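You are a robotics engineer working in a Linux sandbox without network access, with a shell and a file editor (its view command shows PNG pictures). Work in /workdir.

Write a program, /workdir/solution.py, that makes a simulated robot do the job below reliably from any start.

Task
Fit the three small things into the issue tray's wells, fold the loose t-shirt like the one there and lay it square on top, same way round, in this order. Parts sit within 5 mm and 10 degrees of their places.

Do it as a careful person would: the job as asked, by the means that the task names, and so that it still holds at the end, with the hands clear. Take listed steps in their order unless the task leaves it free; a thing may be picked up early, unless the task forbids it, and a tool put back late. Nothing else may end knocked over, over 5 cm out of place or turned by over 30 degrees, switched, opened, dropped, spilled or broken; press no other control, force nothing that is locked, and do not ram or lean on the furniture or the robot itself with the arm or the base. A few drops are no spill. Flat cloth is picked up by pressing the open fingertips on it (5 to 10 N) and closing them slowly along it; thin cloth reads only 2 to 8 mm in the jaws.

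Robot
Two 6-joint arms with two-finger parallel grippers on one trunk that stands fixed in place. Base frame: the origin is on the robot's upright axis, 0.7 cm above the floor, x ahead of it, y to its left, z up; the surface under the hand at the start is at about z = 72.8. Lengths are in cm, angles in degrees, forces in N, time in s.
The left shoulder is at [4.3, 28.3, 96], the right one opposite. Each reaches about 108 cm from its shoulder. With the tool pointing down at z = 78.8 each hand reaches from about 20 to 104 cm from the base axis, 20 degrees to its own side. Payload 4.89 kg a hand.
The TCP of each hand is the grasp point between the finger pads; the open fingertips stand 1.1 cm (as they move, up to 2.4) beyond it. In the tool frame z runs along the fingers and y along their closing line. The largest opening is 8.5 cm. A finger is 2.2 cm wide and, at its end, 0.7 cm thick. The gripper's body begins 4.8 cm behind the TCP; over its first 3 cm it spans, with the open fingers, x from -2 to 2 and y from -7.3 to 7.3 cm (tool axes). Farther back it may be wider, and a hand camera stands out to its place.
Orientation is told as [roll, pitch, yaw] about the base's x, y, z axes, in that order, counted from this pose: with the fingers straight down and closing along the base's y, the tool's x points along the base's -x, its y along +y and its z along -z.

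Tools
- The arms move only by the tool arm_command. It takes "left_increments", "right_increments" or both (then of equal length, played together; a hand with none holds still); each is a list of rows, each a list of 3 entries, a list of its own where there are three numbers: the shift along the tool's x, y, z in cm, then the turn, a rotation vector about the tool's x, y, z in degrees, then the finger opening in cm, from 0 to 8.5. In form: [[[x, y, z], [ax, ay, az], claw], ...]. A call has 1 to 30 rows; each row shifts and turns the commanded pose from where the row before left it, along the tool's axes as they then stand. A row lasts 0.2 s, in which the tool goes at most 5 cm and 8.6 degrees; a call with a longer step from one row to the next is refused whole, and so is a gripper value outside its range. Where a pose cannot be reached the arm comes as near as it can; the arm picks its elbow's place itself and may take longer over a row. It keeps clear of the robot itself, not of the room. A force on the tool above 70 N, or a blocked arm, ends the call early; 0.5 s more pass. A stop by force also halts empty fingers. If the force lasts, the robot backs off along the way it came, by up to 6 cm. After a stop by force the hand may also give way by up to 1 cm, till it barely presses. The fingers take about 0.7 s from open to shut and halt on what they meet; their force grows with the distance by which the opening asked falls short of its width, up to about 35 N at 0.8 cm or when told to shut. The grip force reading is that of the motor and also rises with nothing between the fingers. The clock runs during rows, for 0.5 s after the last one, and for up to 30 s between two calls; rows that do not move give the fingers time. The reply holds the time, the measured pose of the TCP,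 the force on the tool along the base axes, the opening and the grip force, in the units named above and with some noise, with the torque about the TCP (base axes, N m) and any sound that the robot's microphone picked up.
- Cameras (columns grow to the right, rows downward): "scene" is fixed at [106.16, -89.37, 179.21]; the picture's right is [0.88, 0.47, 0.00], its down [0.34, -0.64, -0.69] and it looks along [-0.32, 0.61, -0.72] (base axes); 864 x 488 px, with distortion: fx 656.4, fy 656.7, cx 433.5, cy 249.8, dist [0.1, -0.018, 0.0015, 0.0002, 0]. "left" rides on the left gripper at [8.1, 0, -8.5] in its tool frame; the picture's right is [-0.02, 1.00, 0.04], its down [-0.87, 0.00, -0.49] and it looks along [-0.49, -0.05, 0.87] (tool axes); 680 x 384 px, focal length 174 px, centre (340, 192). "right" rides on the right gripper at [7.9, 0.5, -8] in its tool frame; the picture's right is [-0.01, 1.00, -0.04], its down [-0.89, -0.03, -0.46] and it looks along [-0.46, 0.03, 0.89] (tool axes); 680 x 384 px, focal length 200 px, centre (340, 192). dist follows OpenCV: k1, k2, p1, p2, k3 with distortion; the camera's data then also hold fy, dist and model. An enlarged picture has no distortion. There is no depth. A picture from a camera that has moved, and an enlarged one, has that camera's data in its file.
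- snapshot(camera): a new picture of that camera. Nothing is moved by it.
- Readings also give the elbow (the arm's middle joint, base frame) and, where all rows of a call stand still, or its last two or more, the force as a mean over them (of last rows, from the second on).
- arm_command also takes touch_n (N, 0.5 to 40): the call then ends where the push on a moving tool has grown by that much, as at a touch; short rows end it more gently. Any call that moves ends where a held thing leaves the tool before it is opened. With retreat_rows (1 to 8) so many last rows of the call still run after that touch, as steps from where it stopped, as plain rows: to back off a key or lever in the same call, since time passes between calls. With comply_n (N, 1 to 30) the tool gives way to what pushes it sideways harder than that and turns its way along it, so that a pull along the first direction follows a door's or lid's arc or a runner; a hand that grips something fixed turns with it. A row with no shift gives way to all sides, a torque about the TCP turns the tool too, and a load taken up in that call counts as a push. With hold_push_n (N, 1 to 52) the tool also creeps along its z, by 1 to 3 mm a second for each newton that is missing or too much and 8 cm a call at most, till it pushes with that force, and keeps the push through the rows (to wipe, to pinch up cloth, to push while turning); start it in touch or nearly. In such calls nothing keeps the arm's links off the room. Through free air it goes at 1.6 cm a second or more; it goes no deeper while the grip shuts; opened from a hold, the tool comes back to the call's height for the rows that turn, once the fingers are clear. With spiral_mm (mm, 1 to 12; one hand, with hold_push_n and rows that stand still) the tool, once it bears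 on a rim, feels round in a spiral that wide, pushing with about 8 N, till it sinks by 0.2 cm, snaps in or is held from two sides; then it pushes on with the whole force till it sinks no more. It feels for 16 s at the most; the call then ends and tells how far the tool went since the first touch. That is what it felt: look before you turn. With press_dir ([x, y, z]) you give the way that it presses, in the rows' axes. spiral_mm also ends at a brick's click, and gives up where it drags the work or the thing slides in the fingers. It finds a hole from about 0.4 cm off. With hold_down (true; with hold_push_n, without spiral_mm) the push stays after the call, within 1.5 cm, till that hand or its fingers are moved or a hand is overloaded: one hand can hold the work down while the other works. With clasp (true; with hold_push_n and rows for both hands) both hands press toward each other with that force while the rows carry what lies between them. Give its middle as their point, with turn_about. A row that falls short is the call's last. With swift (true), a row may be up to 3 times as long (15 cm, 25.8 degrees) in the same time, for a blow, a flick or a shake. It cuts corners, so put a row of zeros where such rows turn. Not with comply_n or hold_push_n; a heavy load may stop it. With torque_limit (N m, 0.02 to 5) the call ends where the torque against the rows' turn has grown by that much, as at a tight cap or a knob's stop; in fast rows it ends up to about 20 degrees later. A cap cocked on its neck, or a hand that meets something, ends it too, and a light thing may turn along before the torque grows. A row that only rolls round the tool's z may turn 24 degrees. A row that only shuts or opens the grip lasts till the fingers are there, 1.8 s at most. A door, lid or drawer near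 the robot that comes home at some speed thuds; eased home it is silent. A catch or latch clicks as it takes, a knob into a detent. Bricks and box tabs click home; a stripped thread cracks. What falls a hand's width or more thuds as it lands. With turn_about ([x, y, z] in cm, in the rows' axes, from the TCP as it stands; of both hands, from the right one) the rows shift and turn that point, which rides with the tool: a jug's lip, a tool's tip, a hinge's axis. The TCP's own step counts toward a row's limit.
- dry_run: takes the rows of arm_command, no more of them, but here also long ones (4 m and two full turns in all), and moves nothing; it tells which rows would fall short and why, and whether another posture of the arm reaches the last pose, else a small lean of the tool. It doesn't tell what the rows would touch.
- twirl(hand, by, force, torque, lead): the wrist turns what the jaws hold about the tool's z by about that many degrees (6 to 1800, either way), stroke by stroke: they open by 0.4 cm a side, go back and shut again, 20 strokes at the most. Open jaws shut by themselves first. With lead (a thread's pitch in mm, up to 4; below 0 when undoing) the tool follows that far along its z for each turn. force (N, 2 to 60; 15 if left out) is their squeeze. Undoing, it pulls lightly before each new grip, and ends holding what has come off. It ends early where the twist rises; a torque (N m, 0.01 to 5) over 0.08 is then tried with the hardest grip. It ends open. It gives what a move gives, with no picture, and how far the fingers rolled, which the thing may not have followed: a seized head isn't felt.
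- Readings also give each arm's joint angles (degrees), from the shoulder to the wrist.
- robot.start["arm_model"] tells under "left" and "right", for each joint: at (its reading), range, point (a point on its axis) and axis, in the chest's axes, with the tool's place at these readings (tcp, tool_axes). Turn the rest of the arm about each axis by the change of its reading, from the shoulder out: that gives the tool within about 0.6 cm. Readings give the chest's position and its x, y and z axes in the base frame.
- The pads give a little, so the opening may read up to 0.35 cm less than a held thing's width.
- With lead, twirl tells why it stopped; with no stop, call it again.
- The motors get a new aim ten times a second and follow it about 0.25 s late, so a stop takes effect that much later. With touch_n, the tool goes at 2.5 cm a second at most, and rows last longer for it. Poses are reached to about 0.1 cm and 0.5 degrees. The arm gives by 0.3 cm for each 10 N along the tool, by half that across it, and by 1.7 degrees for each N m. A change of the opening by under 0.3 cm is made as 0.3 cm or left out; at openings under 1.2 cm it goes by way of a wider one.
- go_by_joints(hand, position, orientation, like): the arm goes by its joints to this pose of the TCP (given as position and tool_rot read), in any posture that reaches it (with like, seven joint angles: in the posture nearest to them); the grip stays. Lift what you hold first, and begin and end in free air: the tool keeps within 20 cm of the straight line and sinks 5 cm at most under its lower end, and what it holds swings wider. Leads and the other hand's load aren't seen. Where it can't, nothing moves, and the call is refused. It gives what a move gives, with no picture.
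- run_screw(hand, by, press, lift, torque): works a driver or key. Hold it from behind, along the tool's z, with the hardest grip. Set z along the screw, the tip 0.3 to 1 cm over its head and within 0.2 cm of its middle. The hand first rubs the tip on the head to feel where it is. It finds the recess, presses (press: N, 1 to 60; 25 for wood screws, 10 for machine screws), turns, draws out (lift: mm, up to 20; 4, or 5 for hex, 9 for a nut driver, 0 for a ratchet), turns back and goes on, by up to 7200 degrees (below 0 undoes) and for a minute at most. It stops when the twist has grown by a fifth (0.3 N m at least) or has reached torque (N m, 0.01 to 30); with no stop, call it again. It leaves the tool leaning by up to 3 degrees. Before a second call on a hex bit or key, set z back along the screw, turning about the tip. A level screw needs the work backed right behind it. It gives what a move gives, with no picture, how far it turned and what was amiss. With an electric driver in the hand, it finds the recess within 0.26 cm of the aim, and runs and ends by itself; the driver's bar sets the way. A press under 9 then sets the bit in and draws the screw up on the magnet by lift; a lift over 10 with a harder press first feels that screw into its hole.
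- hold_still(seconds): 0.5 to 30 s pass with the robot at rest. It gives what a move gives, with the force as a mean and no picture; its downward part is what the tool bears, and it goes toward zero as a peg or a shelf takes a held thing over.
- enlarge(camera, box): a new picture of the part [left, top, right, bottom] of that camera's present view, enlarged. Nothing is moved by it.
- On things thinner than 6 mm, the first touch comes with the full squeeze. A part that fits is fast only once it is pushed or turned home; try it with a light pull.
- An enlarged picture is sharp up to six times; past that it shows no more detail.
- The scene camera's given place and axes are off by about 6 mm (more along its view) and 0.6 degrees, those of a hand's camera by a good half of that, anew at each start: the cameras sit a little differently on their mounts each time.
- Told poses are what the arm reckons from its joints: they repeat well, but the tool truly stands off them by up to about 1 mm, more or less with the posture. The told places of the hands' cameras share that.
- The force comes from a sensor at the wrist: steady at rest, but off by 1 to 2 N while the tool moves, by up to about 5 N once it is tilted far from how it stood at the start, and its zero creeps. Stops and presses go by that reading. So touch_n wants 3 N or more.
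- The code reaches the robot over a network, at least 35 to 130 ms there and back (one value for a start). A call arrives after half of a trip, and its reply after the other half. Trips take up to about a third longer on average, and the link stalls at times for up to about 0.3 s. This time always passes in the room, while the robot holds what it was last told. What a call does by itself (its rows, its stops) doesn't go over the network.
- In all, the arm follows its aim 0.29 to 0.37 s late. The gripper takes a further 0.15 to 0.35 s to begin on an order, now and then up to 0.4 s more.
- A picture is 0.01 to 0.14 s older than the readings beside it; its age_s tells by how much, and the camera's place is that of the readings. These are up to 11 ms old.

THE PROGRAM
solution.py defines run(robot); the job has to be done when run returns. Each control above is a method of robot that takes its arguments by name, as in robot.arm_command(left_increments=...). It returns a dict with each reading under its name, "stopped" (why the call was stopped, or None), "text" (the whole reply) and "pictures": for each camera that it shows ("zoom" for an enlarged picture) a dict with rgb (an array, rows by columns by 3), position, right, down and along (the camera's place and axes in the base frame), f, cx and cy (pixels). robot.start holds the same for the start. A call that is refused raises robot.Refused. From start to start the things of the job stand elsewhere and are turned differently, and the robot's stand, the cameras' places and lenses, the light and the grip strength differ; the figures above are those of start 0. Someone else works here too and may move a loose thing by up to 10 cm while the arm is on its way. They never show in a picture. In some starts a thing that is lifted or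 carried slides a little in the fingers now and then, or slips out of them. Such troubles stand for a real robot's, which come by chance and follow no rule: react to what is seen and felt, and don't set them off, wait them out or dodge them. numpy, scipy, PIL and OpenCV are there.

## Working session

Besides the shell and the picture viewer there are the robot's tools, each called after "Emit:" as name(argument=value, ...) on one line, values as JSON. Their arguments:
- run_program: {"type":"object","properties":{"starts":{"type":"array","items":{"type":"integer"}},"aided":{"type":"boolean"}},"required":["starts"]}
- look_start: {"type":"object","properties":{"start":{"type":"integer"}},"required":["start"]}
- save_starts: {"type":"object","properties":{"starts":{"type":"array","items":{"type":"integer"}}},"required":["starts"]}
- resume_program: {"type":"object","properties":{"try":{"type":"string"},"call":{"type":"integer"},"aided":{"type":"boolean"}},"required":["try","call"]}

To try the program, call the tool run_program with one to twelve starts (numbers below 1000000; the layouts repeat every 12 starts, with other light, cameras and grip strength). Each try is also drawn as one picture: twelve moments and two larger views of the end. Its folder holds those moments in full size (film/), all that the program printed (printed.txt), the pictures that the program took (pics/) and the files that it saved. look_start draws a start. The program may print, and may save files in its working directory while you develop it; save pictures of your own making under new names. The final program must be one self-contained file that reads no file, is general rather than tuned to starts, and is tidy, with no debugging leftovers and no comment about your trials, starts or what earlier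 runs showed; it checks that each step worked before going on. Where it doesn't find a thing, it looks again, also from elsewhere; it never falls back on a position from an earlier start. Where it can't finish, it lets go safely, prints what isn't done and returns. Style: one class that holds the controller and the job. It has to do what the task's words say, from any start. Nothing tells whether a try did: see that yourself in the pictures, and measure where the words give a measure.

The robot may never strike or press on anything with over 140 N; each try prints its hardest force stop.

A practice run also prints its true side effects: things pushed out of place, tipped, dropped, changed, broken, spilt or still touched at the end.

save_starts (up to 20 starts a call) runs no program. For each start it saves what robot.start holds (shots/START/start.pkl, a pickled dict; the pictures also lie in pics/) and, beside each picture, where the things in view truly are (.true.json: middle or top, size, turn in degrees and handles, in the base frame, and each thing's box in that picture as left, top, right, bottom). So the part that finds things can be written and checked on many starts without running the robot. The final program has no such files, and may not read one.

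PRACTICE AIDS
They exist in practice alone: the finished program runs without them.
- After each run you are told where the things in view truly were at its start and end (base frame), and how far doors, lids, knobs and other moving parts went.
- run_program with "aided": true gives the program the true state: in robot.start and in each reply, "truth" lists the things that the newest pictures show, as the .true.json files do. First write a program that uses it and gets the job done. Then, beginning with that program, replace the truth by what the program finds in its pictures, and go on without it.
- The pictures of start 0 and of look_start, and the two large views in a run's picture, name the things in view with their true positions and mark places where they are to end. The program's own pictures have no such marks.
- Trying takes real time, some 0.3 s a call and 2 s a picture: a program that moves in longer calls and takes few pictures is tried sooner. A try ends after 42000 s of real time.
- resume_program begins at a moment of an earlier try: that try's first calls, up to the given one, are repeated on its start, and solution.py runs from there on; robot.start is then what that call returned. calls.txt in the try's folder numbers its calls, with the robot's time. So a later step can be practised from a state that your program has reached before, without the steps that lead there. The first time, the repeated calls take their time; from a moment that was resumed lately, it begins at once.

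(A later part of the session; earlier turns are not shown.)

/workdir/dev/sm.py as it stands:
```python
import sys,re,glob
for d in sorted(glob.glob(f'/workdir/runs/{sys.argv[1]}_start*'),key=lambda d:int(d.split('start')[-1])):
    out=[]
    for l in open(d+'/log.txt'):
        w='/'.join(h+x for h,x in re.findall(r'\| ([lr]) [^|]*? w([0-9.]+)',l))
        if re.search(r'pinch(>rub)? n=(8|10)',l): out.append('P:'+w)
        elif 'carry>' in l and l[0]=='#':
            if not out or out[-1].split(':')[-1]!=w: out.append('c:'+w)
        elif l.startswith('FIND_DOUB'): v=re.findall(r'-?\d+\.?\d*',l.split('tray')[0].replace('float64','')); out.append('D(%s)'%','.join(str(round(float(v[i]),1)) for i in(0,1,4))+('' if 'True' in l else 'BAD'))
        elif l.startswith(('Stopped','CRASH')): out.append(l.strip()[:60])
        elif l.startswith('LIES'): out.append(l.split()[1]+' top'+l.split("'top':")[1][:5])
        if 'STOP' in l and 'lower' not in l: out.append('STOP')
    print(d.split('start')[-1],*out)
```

Emit:
run_program(starts=[2400,2403,2407,36001,36002,36003,36005,36008,36010,99,116,120], aided=true)

```text
start 2400: the program ran to its end; ended at 292 s after 166 calls; force stops 0; side effects: none; picture: runs/037_start2400/film.png
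truly, at the start (base frame, cm): log book middle [69.2, 30.0, 73.7], turned -82.0 degrees; earpiece case middle [94.9, -23.9, 74.0], turned -130.0 degrees; torch middle [85.1, -25.2, 77.5], turned -109.0 degrees; yellow t-shirt middle [86.3, 11.0, 73.3], its own corners (two of the hem, then the upper outer ends) [[110.0, 36.6, 73.0], [105.1, -12.9, 73.0], [70.3, -24.4, 73.1], [103.9, 39.1, 73.1]], the middle of its top edge [98.7, 1.0, 73.4], 61% lying open; issue tray middle [85.1, -47.3, 73.9], turned -96.0 degrees; folded yellow t-shirt middle [89.7, -47.7, 74.2]
truly, at the end (base frame, cm): log book middle [64.6, -35.0, 74.3], turned -96.0 degrees; earpiece case middle [63.4, -46.2, 74.6], turned -94.0 degrees; torch middle [62.4, -56.1, 78.1], turned -114.0 degrees; yellow t-shirt middle [87.9, -47.7, 76.4], its own corners (two of the hem, then the upper outer ends) [[104.2, -49.2, 75.3], [102.9, -53.1, 75.3], [91.5, -40.9, 76.5], [91.7, -53.4, 75.2]], the middle of its top edge [104.2, -48.9, 76.5], 25% lying open; issue tray middle [85.0, -47.3, 73.9], turned -96.0 degrees; folded yellow t-shirt middle [89.7, -47.7, 74.1]

start 2403: the program ran to its end; ended at 267 s after 152 calls; force stops 0; side effects: none; picture: runs/037_start2403/film.png
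truly, at the start (base frame, cm): log book middle [70.0, 30.8, 74.4], turned -92.0 degrees; earpiece case middle [93.0, -20.7, 74.7], turned -58.0 degrees; torch middle [85.4, -22.4, 78.1], turned -106.0 degrees; yellow t-shirt middle [86.6, 10.9, 73.9], its own corners (two of the hem, then the upper outer ends) [[109.6, 37.2, 73.7], [106.1, -12.4, 73.7], [71.6, -24.8, 73.8], [103.4, 39.5, 73.8]], the middle of its top edge [99.3, 1.2, 74.1], 61% lying open; cleaning cloth middle [21.0, -90.0, 73.6], its own corners [[33.1, -76.3, 73.6], [8.2, -77.6, 73.6], [9.3, -102.8, 73.6], [34.2, -101.5, 73.6]], 100% lying open
truly, at the end (base frame, cm): log book middle [66.2, -35.7, 75.0], turned -95.0 degrees; earpiece case middle [65.3, -46.7, 75.3], turned -97.0 degrees; torch middle [64.6, -56.7, 78.7], turned -107.0 degrees; yellow t-shirt middle [90.3, -47.4, 77.0], its own corners (two of the hem, then the upper outer ends) [[108.1, -47.4, 75.9], [106.0, -53.2, 76.0], [94.1, -40.7, 76.7], [94.9, -54.2, 76.3]], the middle of its top edge [106.2, -48.7, 77.7], 26% lying open; issue tray middle [86.9, -47.3, 74.6], turned -94.0 degrees; folded yellow t-shirt middle [91.5, -47.7, 74.8]

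start 2407: the program ran to its end; ended at 252 s after 152 calls; force stops 0; side effects: none; picture: runs/037_start2407/film.png
truly, at the start (base frame, cm): log book middle [69.7, 28.1, 75.2], turned -89.0 degrees; earpiece case middle [92.0, -15.0, 75.5], turned -90.0 degrees; torch middle [85.8, -22.8, 79.0], turned -71.0 degrees; yellow t-shirt middle [85.8, 12.7, 74.8], its own corners (two of the hem, then the upper outer ends) [[108.4, 39.4, 74.5], [105.6, -10.3, 74.5], [71.3, -23.2, 74.6], [102.2, 41.6, 74.6]], the middle of its top edge [98.6, 3.3, 74.9], 61% lying open
truly, at the end (base frame, cm): log book middle [66.0, -34.0, 75.8], turned -93.0 degrees; earpiece case middle [65.2, -45.2, 76.1], turned -91.0 degrees; torch middle [64.8, -55.2, 79.6], turned -70.0 degrees; yellow t-shirt middle [89.4, -45.9, 78.0], its own corners (two of the hem, then the upper outer ends) [[103.8, -49.5, 76.8], [103.9, -50.4, 77.5], [93.5, -38.1, 77.6], [95.2, -50.7, 76.7]], the middle of its top edge [106.0, -46.9, 77.0], 24% lying open; issue tray middle [87.0, -45.4, 75.4], turned -93.0 degrees; folded yellow t-shirt middle [91.6, -45.7, 75.7]

start 36001: the program ran to its end; ended at 181 s after 109 calls; force stops 0; side effects: none; picture: runs/037_start36001/film.png
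truly, at the start (base frame, cm): log book middle [65.4, 26.2, 75.1], turned -97.0 degrees; earpiece case middle [93.4, -15.5, 75.4], turned -85.0 degrees; torch middle [80.3, -20.1, 78.8], turned -106.0 degrees; yellow t-shirt middle [84.3, 16.3, 74.7], its own corners (two of the hem, then the upper outer ends) [[106.5, 43.3, 74.4], [104.5, -6.4, 74.4], [70.4, -19.9, 74.5], [100.2, 45.5, 74.5]], the middle of its top edge [97.3, 7.1, 74.8], 61% lying open; issue tray middle [86.6, -41.9, 75.3], turned -92.0 degrees; folded yellow t-shirt middle [91.2, -42.1, 75.5]
truly, at the end (base frame, cm): log book middle [65.4, -31.1, 75.7], turned -92.0 degrees; earpiece case middle [65.0, -42.0, 76.0], turned -94.0 degrees; torch middle [64.6, -52.1, 79.4], turned -106.0 degrees; yellow t-shirt middle [84.5, 15.5, 74.8], its own corners (two of the hem, then the upper outer ends) [[107.6, 40.9, 74.4], [103.7, -6.8, 74.4], [74.1, -18.6, 74.5], [102.0, 42.3, 74.6]], the middle of its top edge [92.2, 5.3, 74.8], 57% lying open; issue tray middle [86.6, -41.9, 75.3], turned -92.0 degrees; folded yellow t-shirt middle [91.2, -42.1, 75.5]

start 36002: the program ran to its end; ended at 267 s after 161 calls; force stops 0; side effects: none; picture: runs/037_start36002/film.png
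truly, at the start (base frame, cm): log book middle [66.8, 20.0, 74.4], turned -89.0 degrees; earpiece case middle [89.8, -24.7, 74.7], turned -105.0 degrees; torch middle [82.9, -30.4, 78.1], turned -94.0 degrees; yellow t-shirt middle [85.5, 6.4, 73.9], its own corners (two of the hem, then the upper outer ends) [[110.6, 30.7, 73.7], [103.0, -18.4, 73.7], [67.6, -28.0, 73.8], [104.7, 33.6, 73.8]], the middle of its top edge [97.4, -4.3, 74.1], 61% lying open; issue tray middle [81.1, -51.7, 74.6], turned -99.0 degrees; folded yellow t-shirt middle [85.7, -52.4, 74.8]
truly, at the end (base frame, cm): log book middle [61.4, -38.4, 75.0], turned -99.0 degrees; earpiece case middle [59.7, -49.4, 75.3], turned -98.0 degrees; torch middle [58.1, -59.4, 78.7], turned -94.0 degrees; yellow t-shirt middle [84.4, -51.8, 76.8], its own corners (two of the hem, then the upper outer ends) [[99.1, -55.0, 76.0], [100.0, -58.8, 76.0], [88.5, -45.7, 76.7], [90.1, -58.3, 75.9]], the middle of its top edge [101.5, -55.4, 76.4], 28% lying open; issue tray middle [81.2, -51.6, 74.6], turned -99.0 degrees; folded yellow t-shirt middle [85.8, -52.3, 74.8]

start 36003: the program ran to its end; ended at 297 s after 181 calls; force stops 0; side effects: none; picture: runs/037_start36003/film.png
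truly, at the start (base frame, cm): log book middle [70.0, 30.8, 74.4], turned -92.0 degrees; earpiece case middle [93.0, -20.7, 74.7], turned -58.0 degrees; torch middle [85.4, -22.4, 78.1], turned -106.0 degrees; yellow t-shirt middle [86.6, 10.9, 73.9], its own corners (two of the hem, then the upper outer ends) [[109.6, 37.2, 73.7], [106.1, -12.4, 73.7], [71.6, -24.8, 73.8], [103.4, 39.5, 73.8]], the middle of its top edge [99.3, 1.2, 74.1], 61% lying open; issue tray middle [87.0, -47.4, 74.6], turned -94.0 degrees
truly, at the end (base frame, cm): log book middle [66.3, -35.8, 75.0], turned -94.0 degrees; earpiece case middle [65.3, -46.7, 75.3], turned -104.0 degrees; torch middle [64.8, -56.7, 78.7], turned -106.0 degrees; yellow t-shirt middle [89.9, -47.1, 76.9], its own corners (two of the hem, then the upper outer ends) [[104.5, -49.6, 76.0], [106.5, -53.3, 76.0], [94.0, -41.1, 77.2], [95.8, -52.4, 75.9]], the middle of its top edge [107.1, -48.8, 76.4], 27% lying open; issue tray middle [87.0, -47.2, 74.6], turned -94.0 degrees; folded yellow t-shirt middle [91.6, -47.5, 74.8]

start 36005: the program ran to its end; ended at 260 s after 161 calls; force stops 0; side effects: none; picture: runs/037_start36005/film.png
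truly, at the start (base frame, cm): log book middle [65.9, 7.2, 74.6], turned -101.0 degrees; earpiece case middle [82.2, -30.7, 74.9], turned -97.0 degrees; torch middle [89.7, -25.3, 78.3], turned -100.0 degrees; yellow t-shirt middle [85.1, 3.6, 74.2], its own corners (two of the hem, then the upper outer ends) [[110.1, 28.0, 73.9], [102.6, -21.2, 73.9], [67.2, -30.8, 74.0], [104.1, 30.8, 74.0]], the middle of its top edge [97.0, -7.1, 74.3], 61% lying open
truly, at the end (base frame, cm): log book middle [61.0, -41.4, 75.2], turned -98.0 degrees; earpiece case middle [59.2, -52.3, 75.5], turned -98.0 degrees; torch middle [57.7, -62.1, 78.9], turned -96.0 degrees; yellow t-shirt middle [83.6, -54.7, 77.1], its own corners (two of the hem, then the upper outer ends) [[99.3, -57.5, 76.2], [99.2, -63.7, 76.2], [87.8, -48.3, 77.3], [88.0, -61.5, 76.1]], the middle of its top edge [100.2, -57.7, 77.3], 26% lying open; issue tray middle [80.7, -54.6, 74.8], turned -99.0 degrees; folded yellow t-shirt middle [85.3, -55.2, 75.0]

start 36008: the program ran to its end; ended at 282 s after 166 calls; force stops 0; side effects: none; picture: runs/037_start36008/film.png
truly, at the start (base frame, cm): log book middle [66.2, 16.4, 74.5], turned -117.0 degrees; earpiece case middle [83.2, -26.8, 74.8], turned -80.0 degrees; torch middle [91.2, -20.8, 78.2], turned -84.0 degrees; yellow t-shirt middle [84.6, 6.1, 74.0], its own corners (two of the hem, then the upper outer ends) [[108.9, 31.3, 73.7], [102.9, -18.1, 73.7], [67.9, -28.9, 73.9], [102.8, 33.9, 73.9]], the middle of its top edge [96.8, -4.2, 74.2], 61% lying open; issue tray middle [82.2, -52.1, 74.7], turned -97.0 degrees
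truly, at the end (base frame, cm): log book middle [61.9, -39.7, 75.1], turned -97.0 degrees; earpiece case middle [60.7, -50.6, 75.4], turned -96.0 degrees; torch middle [59.5, -60.5, 78.8], turned -90.0 degrees; yellow t-shirt middle [85.8, -52.6, 77.1], its own corners (two of the hem, then the upper outer ends) [[103.7, -54.5, 76.0], [101.5, -59.2, 76.1], [88.7, -45.8, 76.8], [90.9, -60.0, 76.2]], the middle of its top edge [101.9, -54.6, 77.4], 26% lying open; issue tray middle [82.2, -52.1, 74.7], turned -97.0 degrees; folded yellow t-shirt middle [86.8, -52.6, 74.9]

start 36010: the program ran to its end; ended at 293 s after 166 calls; force stops 0; side effects: none; picture: runs/037_start36010/film.png
truly, at the start (base frame, cm): log book middle [67.1, 31.0, 73.8], turned -67.0 degrees; earpiece case middle [91.8, -23.4, 74.1], turned -97.0 degrees; torch middle [92.1, -15.6, 77.5], turned -111.0 degrees; yellow t-shirt middle [85.5, 12.1, 73.3], its own corners (two of the hem, then the upper outer ends) [[108.2, 38.7, 73.0], [105.2, -11.0, 73.0], [70.8, -23.7, 73.2], [102.0, 40.9, 73.2]], the middle of its top edge [98.3, 2.6, 73.5], 61% lying open; issue tray middle [86.4, -46.1, 74.0], turned -94.0 degrees; folded yellow t-shirt middle [91.0, -46.4, 74.2]
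truly, at the end (base frame, cm): log book middle [65.6, -34.9, 74.4], turned -94.0 degrees; earpiece case middle [64.8, -45.9, 74.7], turned -92.0 degrees; torch middle [64.1, -55.9, 78.1], turned -111.0 degrees; yellow t-shirt middle [89.8, -46.6, 76.5], its own corners (two of the hem, then the upper outer ends) [[107.8, -47.3, 75.3], [105.6, -49.1, 75.4], [92.9, -39.7, 76.6], [95.7, -49.9, 75.3]], the middle of its top edge [106.5, -48.0, 76.5], 25% lying open; issue tray middle [86.4, -46.3, 74.0], turned -94.0 degrees; folded yellow t-shirt middle [91.0, -46.6, 74.2]

start 99: the program ran to its end; ended at 261 s after 157 calls; force stops 0; side effects: none; picture: runs/037_start99/film.png
truly, at the start (base frame, cm): log book middle [70.0, 30.8, 74.4], turned -92.0 degrees; earpiece case middle [93.0, -20.7, 74.7], turned -58.0 degrees; torch middle [85.4, -22.4, 78.1], turned -106.0 degrees; yellow t-shirt middle [86.6, 10.9, 73.9], its own corners (two of the hem, then the upper outer ends) [[109.6, 37.2, 73.7], [106.1, -12.4, 73.7], [71.6, -24.8, 73.8], [103.4, 39.5, 73.8]], the middle of its top edge [99.3, 1.2, 74.1], 61% lying open
truly, at the end (base frame, cm): log book middle [66.2, -35.9, 75.0], turned -94.0 degrees; earpiece case middle [65.3, -46.8, 75.3], turned -95.0 degrees; torch middle [64.6, -56.8, 78.7], turned -111.0 degrees; yellow t-shirt middle [90.3, -47.7, 77.0], its own corners (two of the hem, then the upper outer ends) [[109.1, -43.8, 75.8], [104.8, -50.5, 75.9], [93.8, -41.1, 77.6], [94.6, -51.7, 75.9]], the middle of its top edge [106.5, -49.4, 77.0], 27% lying open; issue tray middle [87.0, -47.4, 74.6], turned -94.0 degrees; folded yellow t-shirt middle [91.6, -47.7, 74.8]; new speaker middle [80.2, 53.2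, 74.1], turned -141.0 degrees

start 116: the program ran to its end; ended at 325 s after 181 calls; force stops 0; side effects: none; picture: runs/037_start116/film.png
truly, at the start (base frame, cm): log book middle [66.2, 16.4, 74.5], turned -117.0 degrees; earpiece case middle [83.2, -26.8, 74.8], turned -80.0 degrees; torch middle [91.2, -20.8, 78.2], turned -84.0 degrees; yellow t-shirt middle [84.6, 6.1, 74.0], its own corners (two of the hem, then the upper outer ends) [[108.9, 31.3, 73.7], [102.9, -18.1, 73.7], [67.9, -28.9, 73.9], [102.8, 33.9, 73.9]], the middle of its top edge [96.8, -4.2, 74.2], 61% lying open; issue tray middle [82.2, -52.1, 74.7], turned -97.0 degrees
truly, at the end (base frame, cm): log book middle [61.8, -39.6, 75.1], turned -96.0 degrees; earpiece case middle [60.4, -50.6, 75.4], turned -97.0 degrees; torch middle [59.3, -60.5, 78.8], turned -84.0 degrees; yellow t-shirt middle [84.4, -52.8, 77.1], its own corners (two of the hem, then the upper outer ends) [[100.3, -54.5, 76.1], [99.7, -55.8, 76.1], [88.2, -45.5, 76.8], [89.1, -55.0, 75.9]], the middle of its top edge [100.6, -55.5, 77.4], 25% lying open; issue tray middle [82.1, -52.1, 74.7], turned -97.0 degrees; folded yellow t-shirt middle [86.7, -52.6, 74.9]

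start 120: the program ran to its end; ended at 240 s after 152 calls; force stops 0; side effects: none; picture: runs/037_start120/film.png
truly, at the start (base frame, cm): log book middle [69.2, 30.0, 73.7], turned -82.0 degrees; earpiece case middle [94.9, -23.9, 74.0], turned -130.0 degrees; torch middle [85.1, -25.2, 77.5], turned -109.0 degrees; yellow t-shirt middle [86.3, 11.0, 73.3], its own corners (two of the hem, then the upper outer ends) [[110.0, 36.6, 73.0], [105.1, -12.9, 73.0], [70.3, -24.4, 73.1], [103.9, 39.1, 73.1]], the middle of its top edge [98.7, 1.0, 73.4], 61% lying open; issue tray middle [85.1, -47.3, 73.9], turned -96.0 degrees
truly, at the end (base frame, cm): log book middle [64.6, -35.1, 74.3], turned -96.0 degrees; earpiece case middle [63.5, -46.1, 74.6], turned -95.0 degrees; torch middle [62.6, -56.2, 78.1], turned -109.0 degrees; yellow t-shirt middle [88.0, -47.9, 76.4], its own corners (two of the hem, then the upper outer ends) [[102.8, -50.2, 75.3], [103.2, -54.1, 75.3], [92.0, -41.8, 76.2], [93.6, -53.3, 75.2]], the middle of its top edge [104.9, -50.1, 76.1], 26% lying open; issue tray middle [85.0, -47.3, 73.9], turned -96.0 degrees; folded yellow t-shirt middle [89.7, -47.7, 74.1]
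```

```bash
cd /workdir && ls && ls dev && python3 dev/sm.py 037 | head -80
```

```text
dev
pics
runs
shots
solution.py
src
start0
arms.py
base.py
c1.py
c2.py
c3.py
c4.py
c5.py
c6.py
chk.py
cl.py
cm.py
co.py
cv.py
e1.py
e2.py
e3.py
e4.py
e5.py
e6.py
ed.py
fake.py
fake2.py
fin.py
frames.pkl
h1.py
hm.py
k3.py
lab.py
lay.py
lg.py
lg.sh
log.py
mk.sh
r1.py
r2.py
r3.py
r4.py
refit.py
rs.py
sc.py
sheet.py
sl.py
sm.py
tl.py
tz.py
util.py
v031.py
v034.py
z.py
99 P:l0.65/r0.36 P:l0.19 c:l0.19/r0.36 D(6.8,61.7,-27.4) P:l0.89/r0.77 c:l0.77/r0.72 c:l0.72/r0.72 c:l0.77/r0.72 True top 5.9,
116 P:l0.59/r0.35 P:l0.59 P:l0.0 P:l0.53 P:l0.15 c:l0.15/r0.35 D(7.7,61.9,-27.8) P:l0.79/r0.68 c:l0.68/r0.64 True top 5.9,
120 P:l0.36/r0.36 D(6.1,61.9,-28.8) P:l0.72/r0.68 c:l0.68/r0.64 c:l0.64/r0.64 True top 6.0,
2400 P:l0.51/r0.35 P:l0.43 c:l0.24/r0.24 D(6.8,62.0,-27.2) P:l0.76/r0.68 c:l0.68/r0.68 c:l0.65/r0.68 c:l0.68/r0.68 True top 5.9,
2403 P:l0.17/r0.33 c:l0.17/r0.26 D(5.7,60.9,-27.6) P:l0.79/r0.99 c:l0.73/r0.96 c:l0.69/r0.96 True top 5.9,
2407 P:l0.36/r0.36 c:l0.36/r0.32 D(6.1,62.0,-28.2) P:l0.83/r0.76 c:l0.76/r0.68 c:l0.72/r0.68 True top 6.1,
36001 P:l0.65/r0.42 P:l0.57 P:l0.46 c:l0.0/r0.42 STOP Stopped: an arm did not get to its place (stopped in row 4 (
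36002 P:l0.36/r0.39 D(6.0,62.0,-28.8) P:l0.81/r0.75 c:l0.73/r0.75 c:l0.73/r0.73 True top 5.4,
36003 STOP P:l0.36/r0.4 c:l0.32/r0.4 D(6.0,61.7,-28.6) P:l0.67/r0.71 c:l0.63/r0.67 True top 6.7,
36005 P:l0.35/r0.32 D(6.1,62.0,-28.0) P:l0.83/r0.8 c:l0.72/r0.77 c:l0.67/r0.77 True top 5.4,
36008 P:l0.53/r0.37 P:l0.28 c:l0.28/r0.37 D(6.4,61.5,-27.8) P:l0.78/r0.81 c:l0.71/r0.78 c:l0.68/r0.78 True top 5.5,
36010 P:l0.56/r0.39 P:l0.25 c:l0.2/r0.36 D(6.7,61.9,-28.0) P:l0.81/r0.81 c:l0.67/r0.73 True top 6.6,
```

```bash
cd /workdir && cat src/e_shirt.py
```

```text
    # ------------------------------------------------------------------ the t-shirt

    def rub(self, hands, openings, parts, push):
        """Press the fingertips on the cloth and take them through these parts of their openings."""
        self.send(hands, [[changed(self.pose(hand), opening=openings[hand] * part) for hand in hands]
                          for part in parts], hold_push_n=push)

    def pinch(self, spots, yaw, leans, openings, sheets):
        """Pinch up so many sheets with each hand, at the first of its spots where that works.

        Leaves a hold (a pose told by the fingertips) for each hand in self.held and gives the openings used.
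        """
        push, fewest, most = SHEETS[sheets]
        hands, holds, spoilt = HANDS, {}, dict.fromkeys(HANDS, 0)
        for _ in range(6):
            poses = {}
            for hand in hands:
                tip = spots[hand][spoilt[hand] % len(spots[hand])]
                poses[hand] = self.grasp_pose(hand, tip + 0.5 * UP, yaw, openings[hand], leans[hand])
                holds[hand] = np.r_[tip, poses[hand][3:6]]
            self.go({hand: self.within_reach(hand, changed(poses[hand], 6 * UP)) for hand in hands})
            self.go(poses)
            self.rub(hands, openings, np.r_[1, 1, 1, np.linspace(1, 0, sheets + 3)], push)
            if self.reply["stopped"]:
                self.rub(hands, openings, (0, 0), push)
            hands = [hand for hand in HANDS if not fewest[hand] <= self.width(hand) <= most]
            if not hands:
                self.held = np.array([holds[hand] for hand in HANDS])
                return openings
            too_many = [hand for hand in hands if self.width(hand) > most]
            self.rub(hands, openings, (0.3, 0.6, 0.9, 1.2, 1.5), 4.0)  # spreads the ridge flat again
            self.rise(hands, 4)
            push += 0 if too_many else 0.5
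            for hand in hands:
                spoilt[hand] += hand in too_many
                openings = {**openings, hand: openings[hand] + (-0.5 if hand in too_many else 0.3)}
        self.let_go(HANDS, 3.0)
        raise RuntimeError("the t-shirt could not be pinched up")

    def cloth_pose(self, hand, hold):
        """The pose for a hold, leaning further out if the arm's reach needs it."""
        wanted = hold[4:]
        utmost = self.outward(hand, hold)[:2] * np.interp(hold[2], (4, 16, 50), (50, 65, 80))
        return self.least_leaning(
            hand, lambda part: tip_pose(hold[:3], hold[3], wanted + (utmost - wanted) * part / 50, 0), 50)

    def carry(self, *route, speed):
        """Take the pinched cloth through pairs of holds, and see that both hands still have it."""
        goals = []
        for holds in route:
            rows = np.ceil(np.linalg.norm((holds - self.held)[:, :3], axis=1).max() / (speed * ROW_TIME))
            for step in np.linspace(self.held, holds, max(1, int(rows)) + 1)[1:]:
                goals.append({hand: self.cloth_pose(hand, hold) for hand, hold in zip(HANDS, step)})
            self.held = holds
        self.go(*goals)
        if min(self.width(hand) for hand in HANDS) < 0.1:
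            raise RuntimeError("the t-shirt slipped from the fingers")

    def shirt_picture(self, middle, attempt):
        return self.look(middle + (-3 * attempt, 0, 0), (24 + 4 * attempt, 40), 48 + 4 * attempt, 10 * attempt)

    def find_shirt(self):
        """The places of the loose shirt's collar and hem."""
        for attempt in range(3):
            picture = self.shirt_picture(np.array([-3.0, 56.0, 0.0]), attempt)
            image = yellowness(picture)
            middle = np.array([10.0, 56.0, 0.0])
            collar, score = match_outline(picture, image, SLEEVES, middle, (18, 22), np.arange(-45, 46), 0.3)
            hem, hem_score = match_outline(picture, image, HEM, middle, (18, 22), np.arange(-20, 21), 0.3)
            if score > 0.3 and hem_score > 0.4:
                return collar, hem
        raise RuntimeError("the loose t-shirt was not found")

    @staticmethod
    def cloth_map(picture, middle, half_size):
        """Points of the largest piece of yellow cloth, and the middle of the print on it (or None)."""
        grid = level_grid(middle, half_size, 0.2)
        yellow = sample(picture, yellowness(picture), grid)
        light = sample(picture, sum(colours(picture)[:2]), grid)
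        cloth = ndimage.binary_fill_holes(yellow > 0.6 * np.percentile(yellow, 85))
        pieces, _ = ndimage.label(ndimage.binary_opening(cloth, iterations=2))
        cloth = pieces == 1 + np.bincount(pieces.ravel(), minlength=2)[1:].argmax()
        ink = ndimage.binary_erosion(cloth, iterations=4) & (light < 0.6 * ndimage.grey_closing(light, 13))
        density = ndimage.uniform_filter(ink.astype(float), (56, 64))
        if density.max() < 0.2:
            return grid[cloth], None
        near = (abs(grid - grid[np.unravel_index(density.argmax(), density.shape)]) < (6.5, 7.5, 1)).all(2)
        return grid[cloth], np.percentile(grid[ink & near], (2, 98), axis=0).mean(0)

    def find_doubled_shirt(self):
        """The doubled shirt's collar, the x of its fold, and whether its hem lies flat under the shoulders."""
        middle = np.array([-13.0, 62.0, 0.7])
        for attempt in range(3):
            picture = self.shirt_picture(middle, attempt)
            cloth, logo = self.cloth_map(picture, middle, (26, 38))
            if logo is not None:
                collar = np.array([logo[0] + PRINT_TO_COLLAR, logo[1], 0, 0])
                fold = np.percentile(cloth[abs(cloth[:, 1] - logo[1] + PILE_HALF) < 3, 0], 0.3)
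                hem, score = match_outline(picture, yellowness(picture), HEM, collar[:3] - (2, 0, 0), (6, 7),
                                           np.arange(-10, 10.1, 0.5), 0.3)
                showing = hem[0] + PILE_HALF * abs(np.radians(hem[3])) - collar[0]
                return collar, fold, score > 0.4 and showing < 1.6
        raise RuntimeError("the t-shirt does not lie with its print up")

    def straighten(self, collar, middle, hang_out):
        """Lift the shirt by its shoulders, draw it out along y = middle and lay the upper half on the lower."""
        spots = {hand: placed(SHOULDER_HOLDS[hand], collar) for hand in HANDS}
        openings = {hand: 3.1 if abs(spots[hand][0, 1] - middle) < 26 else 4.5 for hand in HANDS}
        openings = self.pinch(spots, collar[3], dict.fromkeys(HANDS, 0.0), openings, 2)
        shoulders = (self.held[:, :3] - collar[:3]) @ turn(collar[3])
        shoulders[:, 1] -= [SIDE[hand] * (openings[hand] / 2 - 1) for hand in HANDS]
        leans = np.minimum(np.hypot(*self.held[:, 4:].T) + 12, 34)

        def holds(x, z, lean):
            return np.c_[shoulders * (1, 1, 0) + (x, middle, z), (0, 0), lean * np.ones(2), (0, 0)]

        self.carry(self.held * (1, 1, 1, 0.7, 1, 0.7) + (-9, (middle - collar[1]) / 3, 16, 0, 0, 0),
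                   holds(-12.5, 26, 0), speed=20)
        if hang_out:
            self.carry(holds(-12, 50, 40), holds(-3, 68, 50), *[holds(11, 67, 70)] * 4, speed=20)
            self.carry(holds(13, 60, 70), holds(-21, 26, 20), speed=18)
        self.carry(holds(-33.6, 22, 0), speed=20)
        self.carry(holds(-17.5, 24, leans / 2), holds(-3, 14, leans), holds(7, 2, leans), speed=18)
        self.held = None
        self.let_go(HANDS, 3.5)

    def double_shirt(self):
        """Fold the shirt in half, shoulders on hem. Gives the collar's place and the fold's x."""
        collar, hem = self.find_shirt()
        for hang_out in (False, True, True):
            self.straighten(collar, hem[1] + 0.5, hang_out)
            self.park_left()
            collar, fold, flat = self.find_doubled_shirt()
            if (flat or hang_out) and abs(collar[0] - fold - (PILE_FAR - PILE_NEAR)) < 2.5:
                return collar, fold
        raise RuntimeError("the t-shirt does not lie doubled straight")

    def fold_onto_pile(self, collar, fold, pile):
        """Lift the doubled shirt along one side's crease and lay it on the pile in thirds, front up.

        The hands lean apart, which keeps the arms clear of each other.
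        """
        crease = collar[1] - PILE_HALF + 0.2
        near, far = fold + 2.8, collar[0] - 5.6
        spots = {"left": np.array([(near, crease, 0.6)]), "right": np.array([(far, crease, 0.6)])}
        self.pinch(spots, 0, {"left": 24.0, "right": 0.0}, {"left": 6.0, "right": 6.6}, 4)
        span = far - near + 0.5
        target = (PILE_NEAR + PILE_FAR) / 2 + far - (fold + collar[0]) / 2 + 0.6

        def holds(x, near_y, far_y, z, place, slack=0):
            tips = placed([(x - span + slack / 2, near_y, z), (x - slack / 2, far_y, z)], place)
            return np.c_[tips, [place[3]] * 2, [(16, -30), (0, 20)]]

        line = np.array([far, crease, 0, 0])
        self.carry(holds(0, 4, 4, 25, line), holds(-1, -6, -6, 52, line), speed=21)
        for slack in (9, 0):  # shakes out a sleeve that is caught between the halves
            self.carry(*(holds(-1, y, y, 52, line, slack) for y in [-6] + [-1.7, -6] * 3), speed=22)
        for stroke in LAYING:
            self.carry(*(holds(target, *step, pile) for step in stroke), speed=15)
        self.held = None
        self.let_go(HANDS, 4, 9)

    def pat_corners(self, pile):
        """Press down the two corners where the cloth is folded twice."""
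        for y in (-10.5, 10.5):
            pose = tip_pose(placed((PILE_NEAR + 3, y, 3.0), pile), pile[3], (0, 0), 1.5)
            self.go({"right": changed(pose, 9 * UP)}, {"right": changed(pose, 3 * UP)})
            self.move({"right": pose}, speed=2.5, touch_n=12.0)
            self.rise(["right"], 8)

    def lies_neatly(self, pile):
        """Whether the shirt's edges and print are where the pile's were."""
        middle = placed((4, 0, 4), pile)
        cloth, logo = self.cloth_map(self.look(middle, (24, 22), 44), middle, (26, 22))
        if logo is None:
            return False
        cloth, logo = ((points - pile[:3]) @ turn(pile[3]) for points in (cloth, logo))
        edges = np.percentile(cloth[:, :2], (0.1, 99.9), axis=0)
        misses = edges - [(PILE_NEAR, -PILE_HALF), (PILE_FAR, PILE_HALF)]
        return abs(misses).max() < 2.5 and abs(logo[:2] - (PILE_FAR - PRINT_TO_COLLAR, 0)).max() < 2.5

    def stack_shirt(self):
        """Fold the shirt onto the pile. True if it lies neatly there."""
        collar, fold = self.double_shirt()
        self.draw_tray()
        for search in (4, 9):
            pile = self.find_pile(self.tray[:3], (search, search), self.tray[3] + np.arange(-6, 6.1, 0.5))
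            if pile is not None:
                break
        else:
            raise RuntimeError("the pile was not found")
        self.fold_onto_pile(collar, fold, pile)
        self.park_left()
        self.pat_corners(pile)
        return self.lies_neatly(pile)
```

```bash
cd /workdir && ls runs | tail -30 && cat dev/sm.py && cat dev/log.py && cat dev/mk.sh
```

```text
031_start2410
031_start2411
032_start2400
033_start2400
034_start36000
034_start36001
034_start36002
034_start36003
034_start36004
034_start36005
034_start36006
034_start36007
034_start36008
034_start36009
034_start36010
034_start36011
035_start36010
036_start36001
037_start116
037_start120
037_start2400
037_start2403
037_start2407
037_start36001
037_start36002
037_start36003
037_start36005
037_start36008
037_start36010
037_start99
import sys,re,glob
for d in sorted(glob.glob(f'/workdir/runs/{sys.argv[1]}_start*'),key=lambda d:int(d.split('start')[-1])):
    out=[]
    for l in open(d+'/log.txt'):
        w='/'.join(h+x for h,x in re.findall(r'\| ([lr]) [^|]*? w([0-9.]+)',l))
        if re.search(r'pinch(>rub)? n=(8|10)',l): out.append('P:'+w)
        elif 'carry>' in l and l[0]=='#':
            if not out or out[-1].split(':')[-1]!=w: out.append('c:'+w)
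        elif l.startswith('FIND_DOUB'): v=re.findall(r'-?\d+\.?\d*',l.split('tray')[0].replace('float64','')); out.append('D(%s)'%','.join(str(round(float(v[i]),1)) for i in(0,1,4))+('' if 'True' in l else 'BAD'))
        elif l.startswith(('Stopped','CRASH')): out.append(l.strip()[:60])
        elif l.startswith('LIES'): out.append(l.split()[1]+' top'+l.split("'top':")[1][:5])
        if 'STOP' in l and 'lower' not in l: out.append('STOP')
    print(d.split('start')[-1],*out)

import builtins, os, pickle, time, json
def print(*a, **k):
    with open('log.txt','a') as f: builtins.print(*a, **k, file=f)
np.set_printoptions(precision=2, suppress=True, linewidth=200)
START=int(os.getcwd().split('start')[-1].split('_')[0]) if 'start' in os.getcwd() else 0
class Spy:
    def __init__(s,r):
        s.r=r; s.start=r.start; s.Refused=r.Refused; s.T={t['name']:t for t in r.start.get('truth',[])}; s.t0=time.time(); s.n=0
    def __getattr__(s,name):
        def call(**k):
            rep=getattr(s.r,name)(**k); s.n+=1
            for t in rep.get('truth',[]): s.T[t['name']]=t
            if name=='arm_command':
                import inspect
                tag='>'.join(f.function for f in inspect.stack(0)[1:6][::-1] if f.function not in('send','move','run','<module>','_run_code','_run_module_as_main','main'))
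                hs=[h for h in HANDS if h+'_increments' in k]
                print(f"#{s.n} [{time.time()-s.t0:.0f}s t={rep['clock']}] {tag} n={len(k[hs[0]+'_increments'])}",*[f"| {h[0]} {s.job.pose(h,rep)[:6].round(1).tolist()} F{rep[h+'_wrist_force']} w{rep[h+'_grip_width']}" for h in hs],*(['STOP',rep['stopped']] if rep['stopped'] else []),*[('NOTE',x,y) for x,y in rep.items() if not x.startswith(('left_','right_','chest','pict','text','truth','clock','stopped','taken','arm_model','left joints','right joints'))])
            return rep
        return call
class Dev(IssueTrayJob):
    def __init__(s,robot):
        spy=Spy(robot); spy.job=s; super().__init__(spy)
    def pose(s,h,rep=None):
        if rep: s.reply=rep
        return super().pose(h)
    def picture_of(s,middle,half):
        p=super().picture_of(middle,half)
        import inspect
        pickle.dump(dict(p,rgb=None,middle=middle,half=half,origin=s.origin,frame=s.axes,truth=dict(s.robot.T),who=[f.function for f in inspect.stack(0)[1:5]],state={k:v for k,v in vars(s).items() if k not in('robot','reply','camera')}),open(f'look{s.robot.n:03d}.pkl','wb'))
        return p
    def true(s,name):
        t=s.robot.T.get(name)
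        if t is None: return None
        if 'own_corners' in t: return dict(oc=s.L(t['own_corners']).round(1).tolist(),neck=s.L(t['neck']).round(1).tolist(),top=round(t['top_z']-float(s.origin[2]),1),co=s.L(t['corners'])[:,:2].round(1).tolist())
        return np.r_[s.L([*t['centre'][:2],t['foot_top_z'][0]]),t['yaw']-heading(s.axes[:,0]),t['tilt']]
    def inspect(s,thing,guess):
        r=super().inspect(thing,guess); name=[k for k in THINGS if THINGS[k]['shade'] is thing['shade']][0]
        print('INSPECT',name,'fallen' if thing is FALLEN_TORCH else '',r,'true',s.true(name)); return r
    def carry(s,*a,**k):
        try: super().carry(*a,**k)
        finally:
            s.robot.snapshot(camera='scene'); print('CARRY',s.true('yellow t-shirt'))
            if abs(s.held[0,2]-26.3)<.2 and s.held[0,5]<-1: s.robot.snapshot(camera='left')
    def pinch(s,*a,**k):
        print('PINCH',a[0]['left'][0],a[0]['right'][0],*a[1:]); return super().pinch(*a,**k)
    def true_frame(s):
        T=s.robot.T; tray=T['issue tray']; oc=np.array(T['yellow t-shirt']['own_corners'])
        return np.array([*tray['centre'][:2],tray['foot_top_z'][0]]),heading(oc[0]-oc[1])-90
    def L(s,p): return (np.array(p)-s.origin)@s.axes
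def traced(name,what):
    def f(s,*a,**k):
        r=getattr(IssueTrayJob,name)(s,*a,**k); print(name.upper(),str(r).replace('array',''),'tray',s.tray,'true',s.true(what)); return r
    setattr(Dev,name,f)
for n in('still_at','survey','find_pile','find_tray'): traced(n,'issue tray')
for n in('find_shirt','find_doubled_shirt','lies_neatly'): traced(n,'yellow t-shirt')
def run(robot):
    try: Dev(robot).run()
    except Exception:
        import traceback; print('CRASH',traceback.format_exc()); builtins.print('CRASH, see log.txt')
#!/bin/bash
cd /workdir; cat src/*.py "$@" > solution.py; python3 -c "import ast;ast.parse(open('/workdir/solution.py').read())"; awk 'length>120{print FILENAME": "FNR" long"}' src/*.py
```

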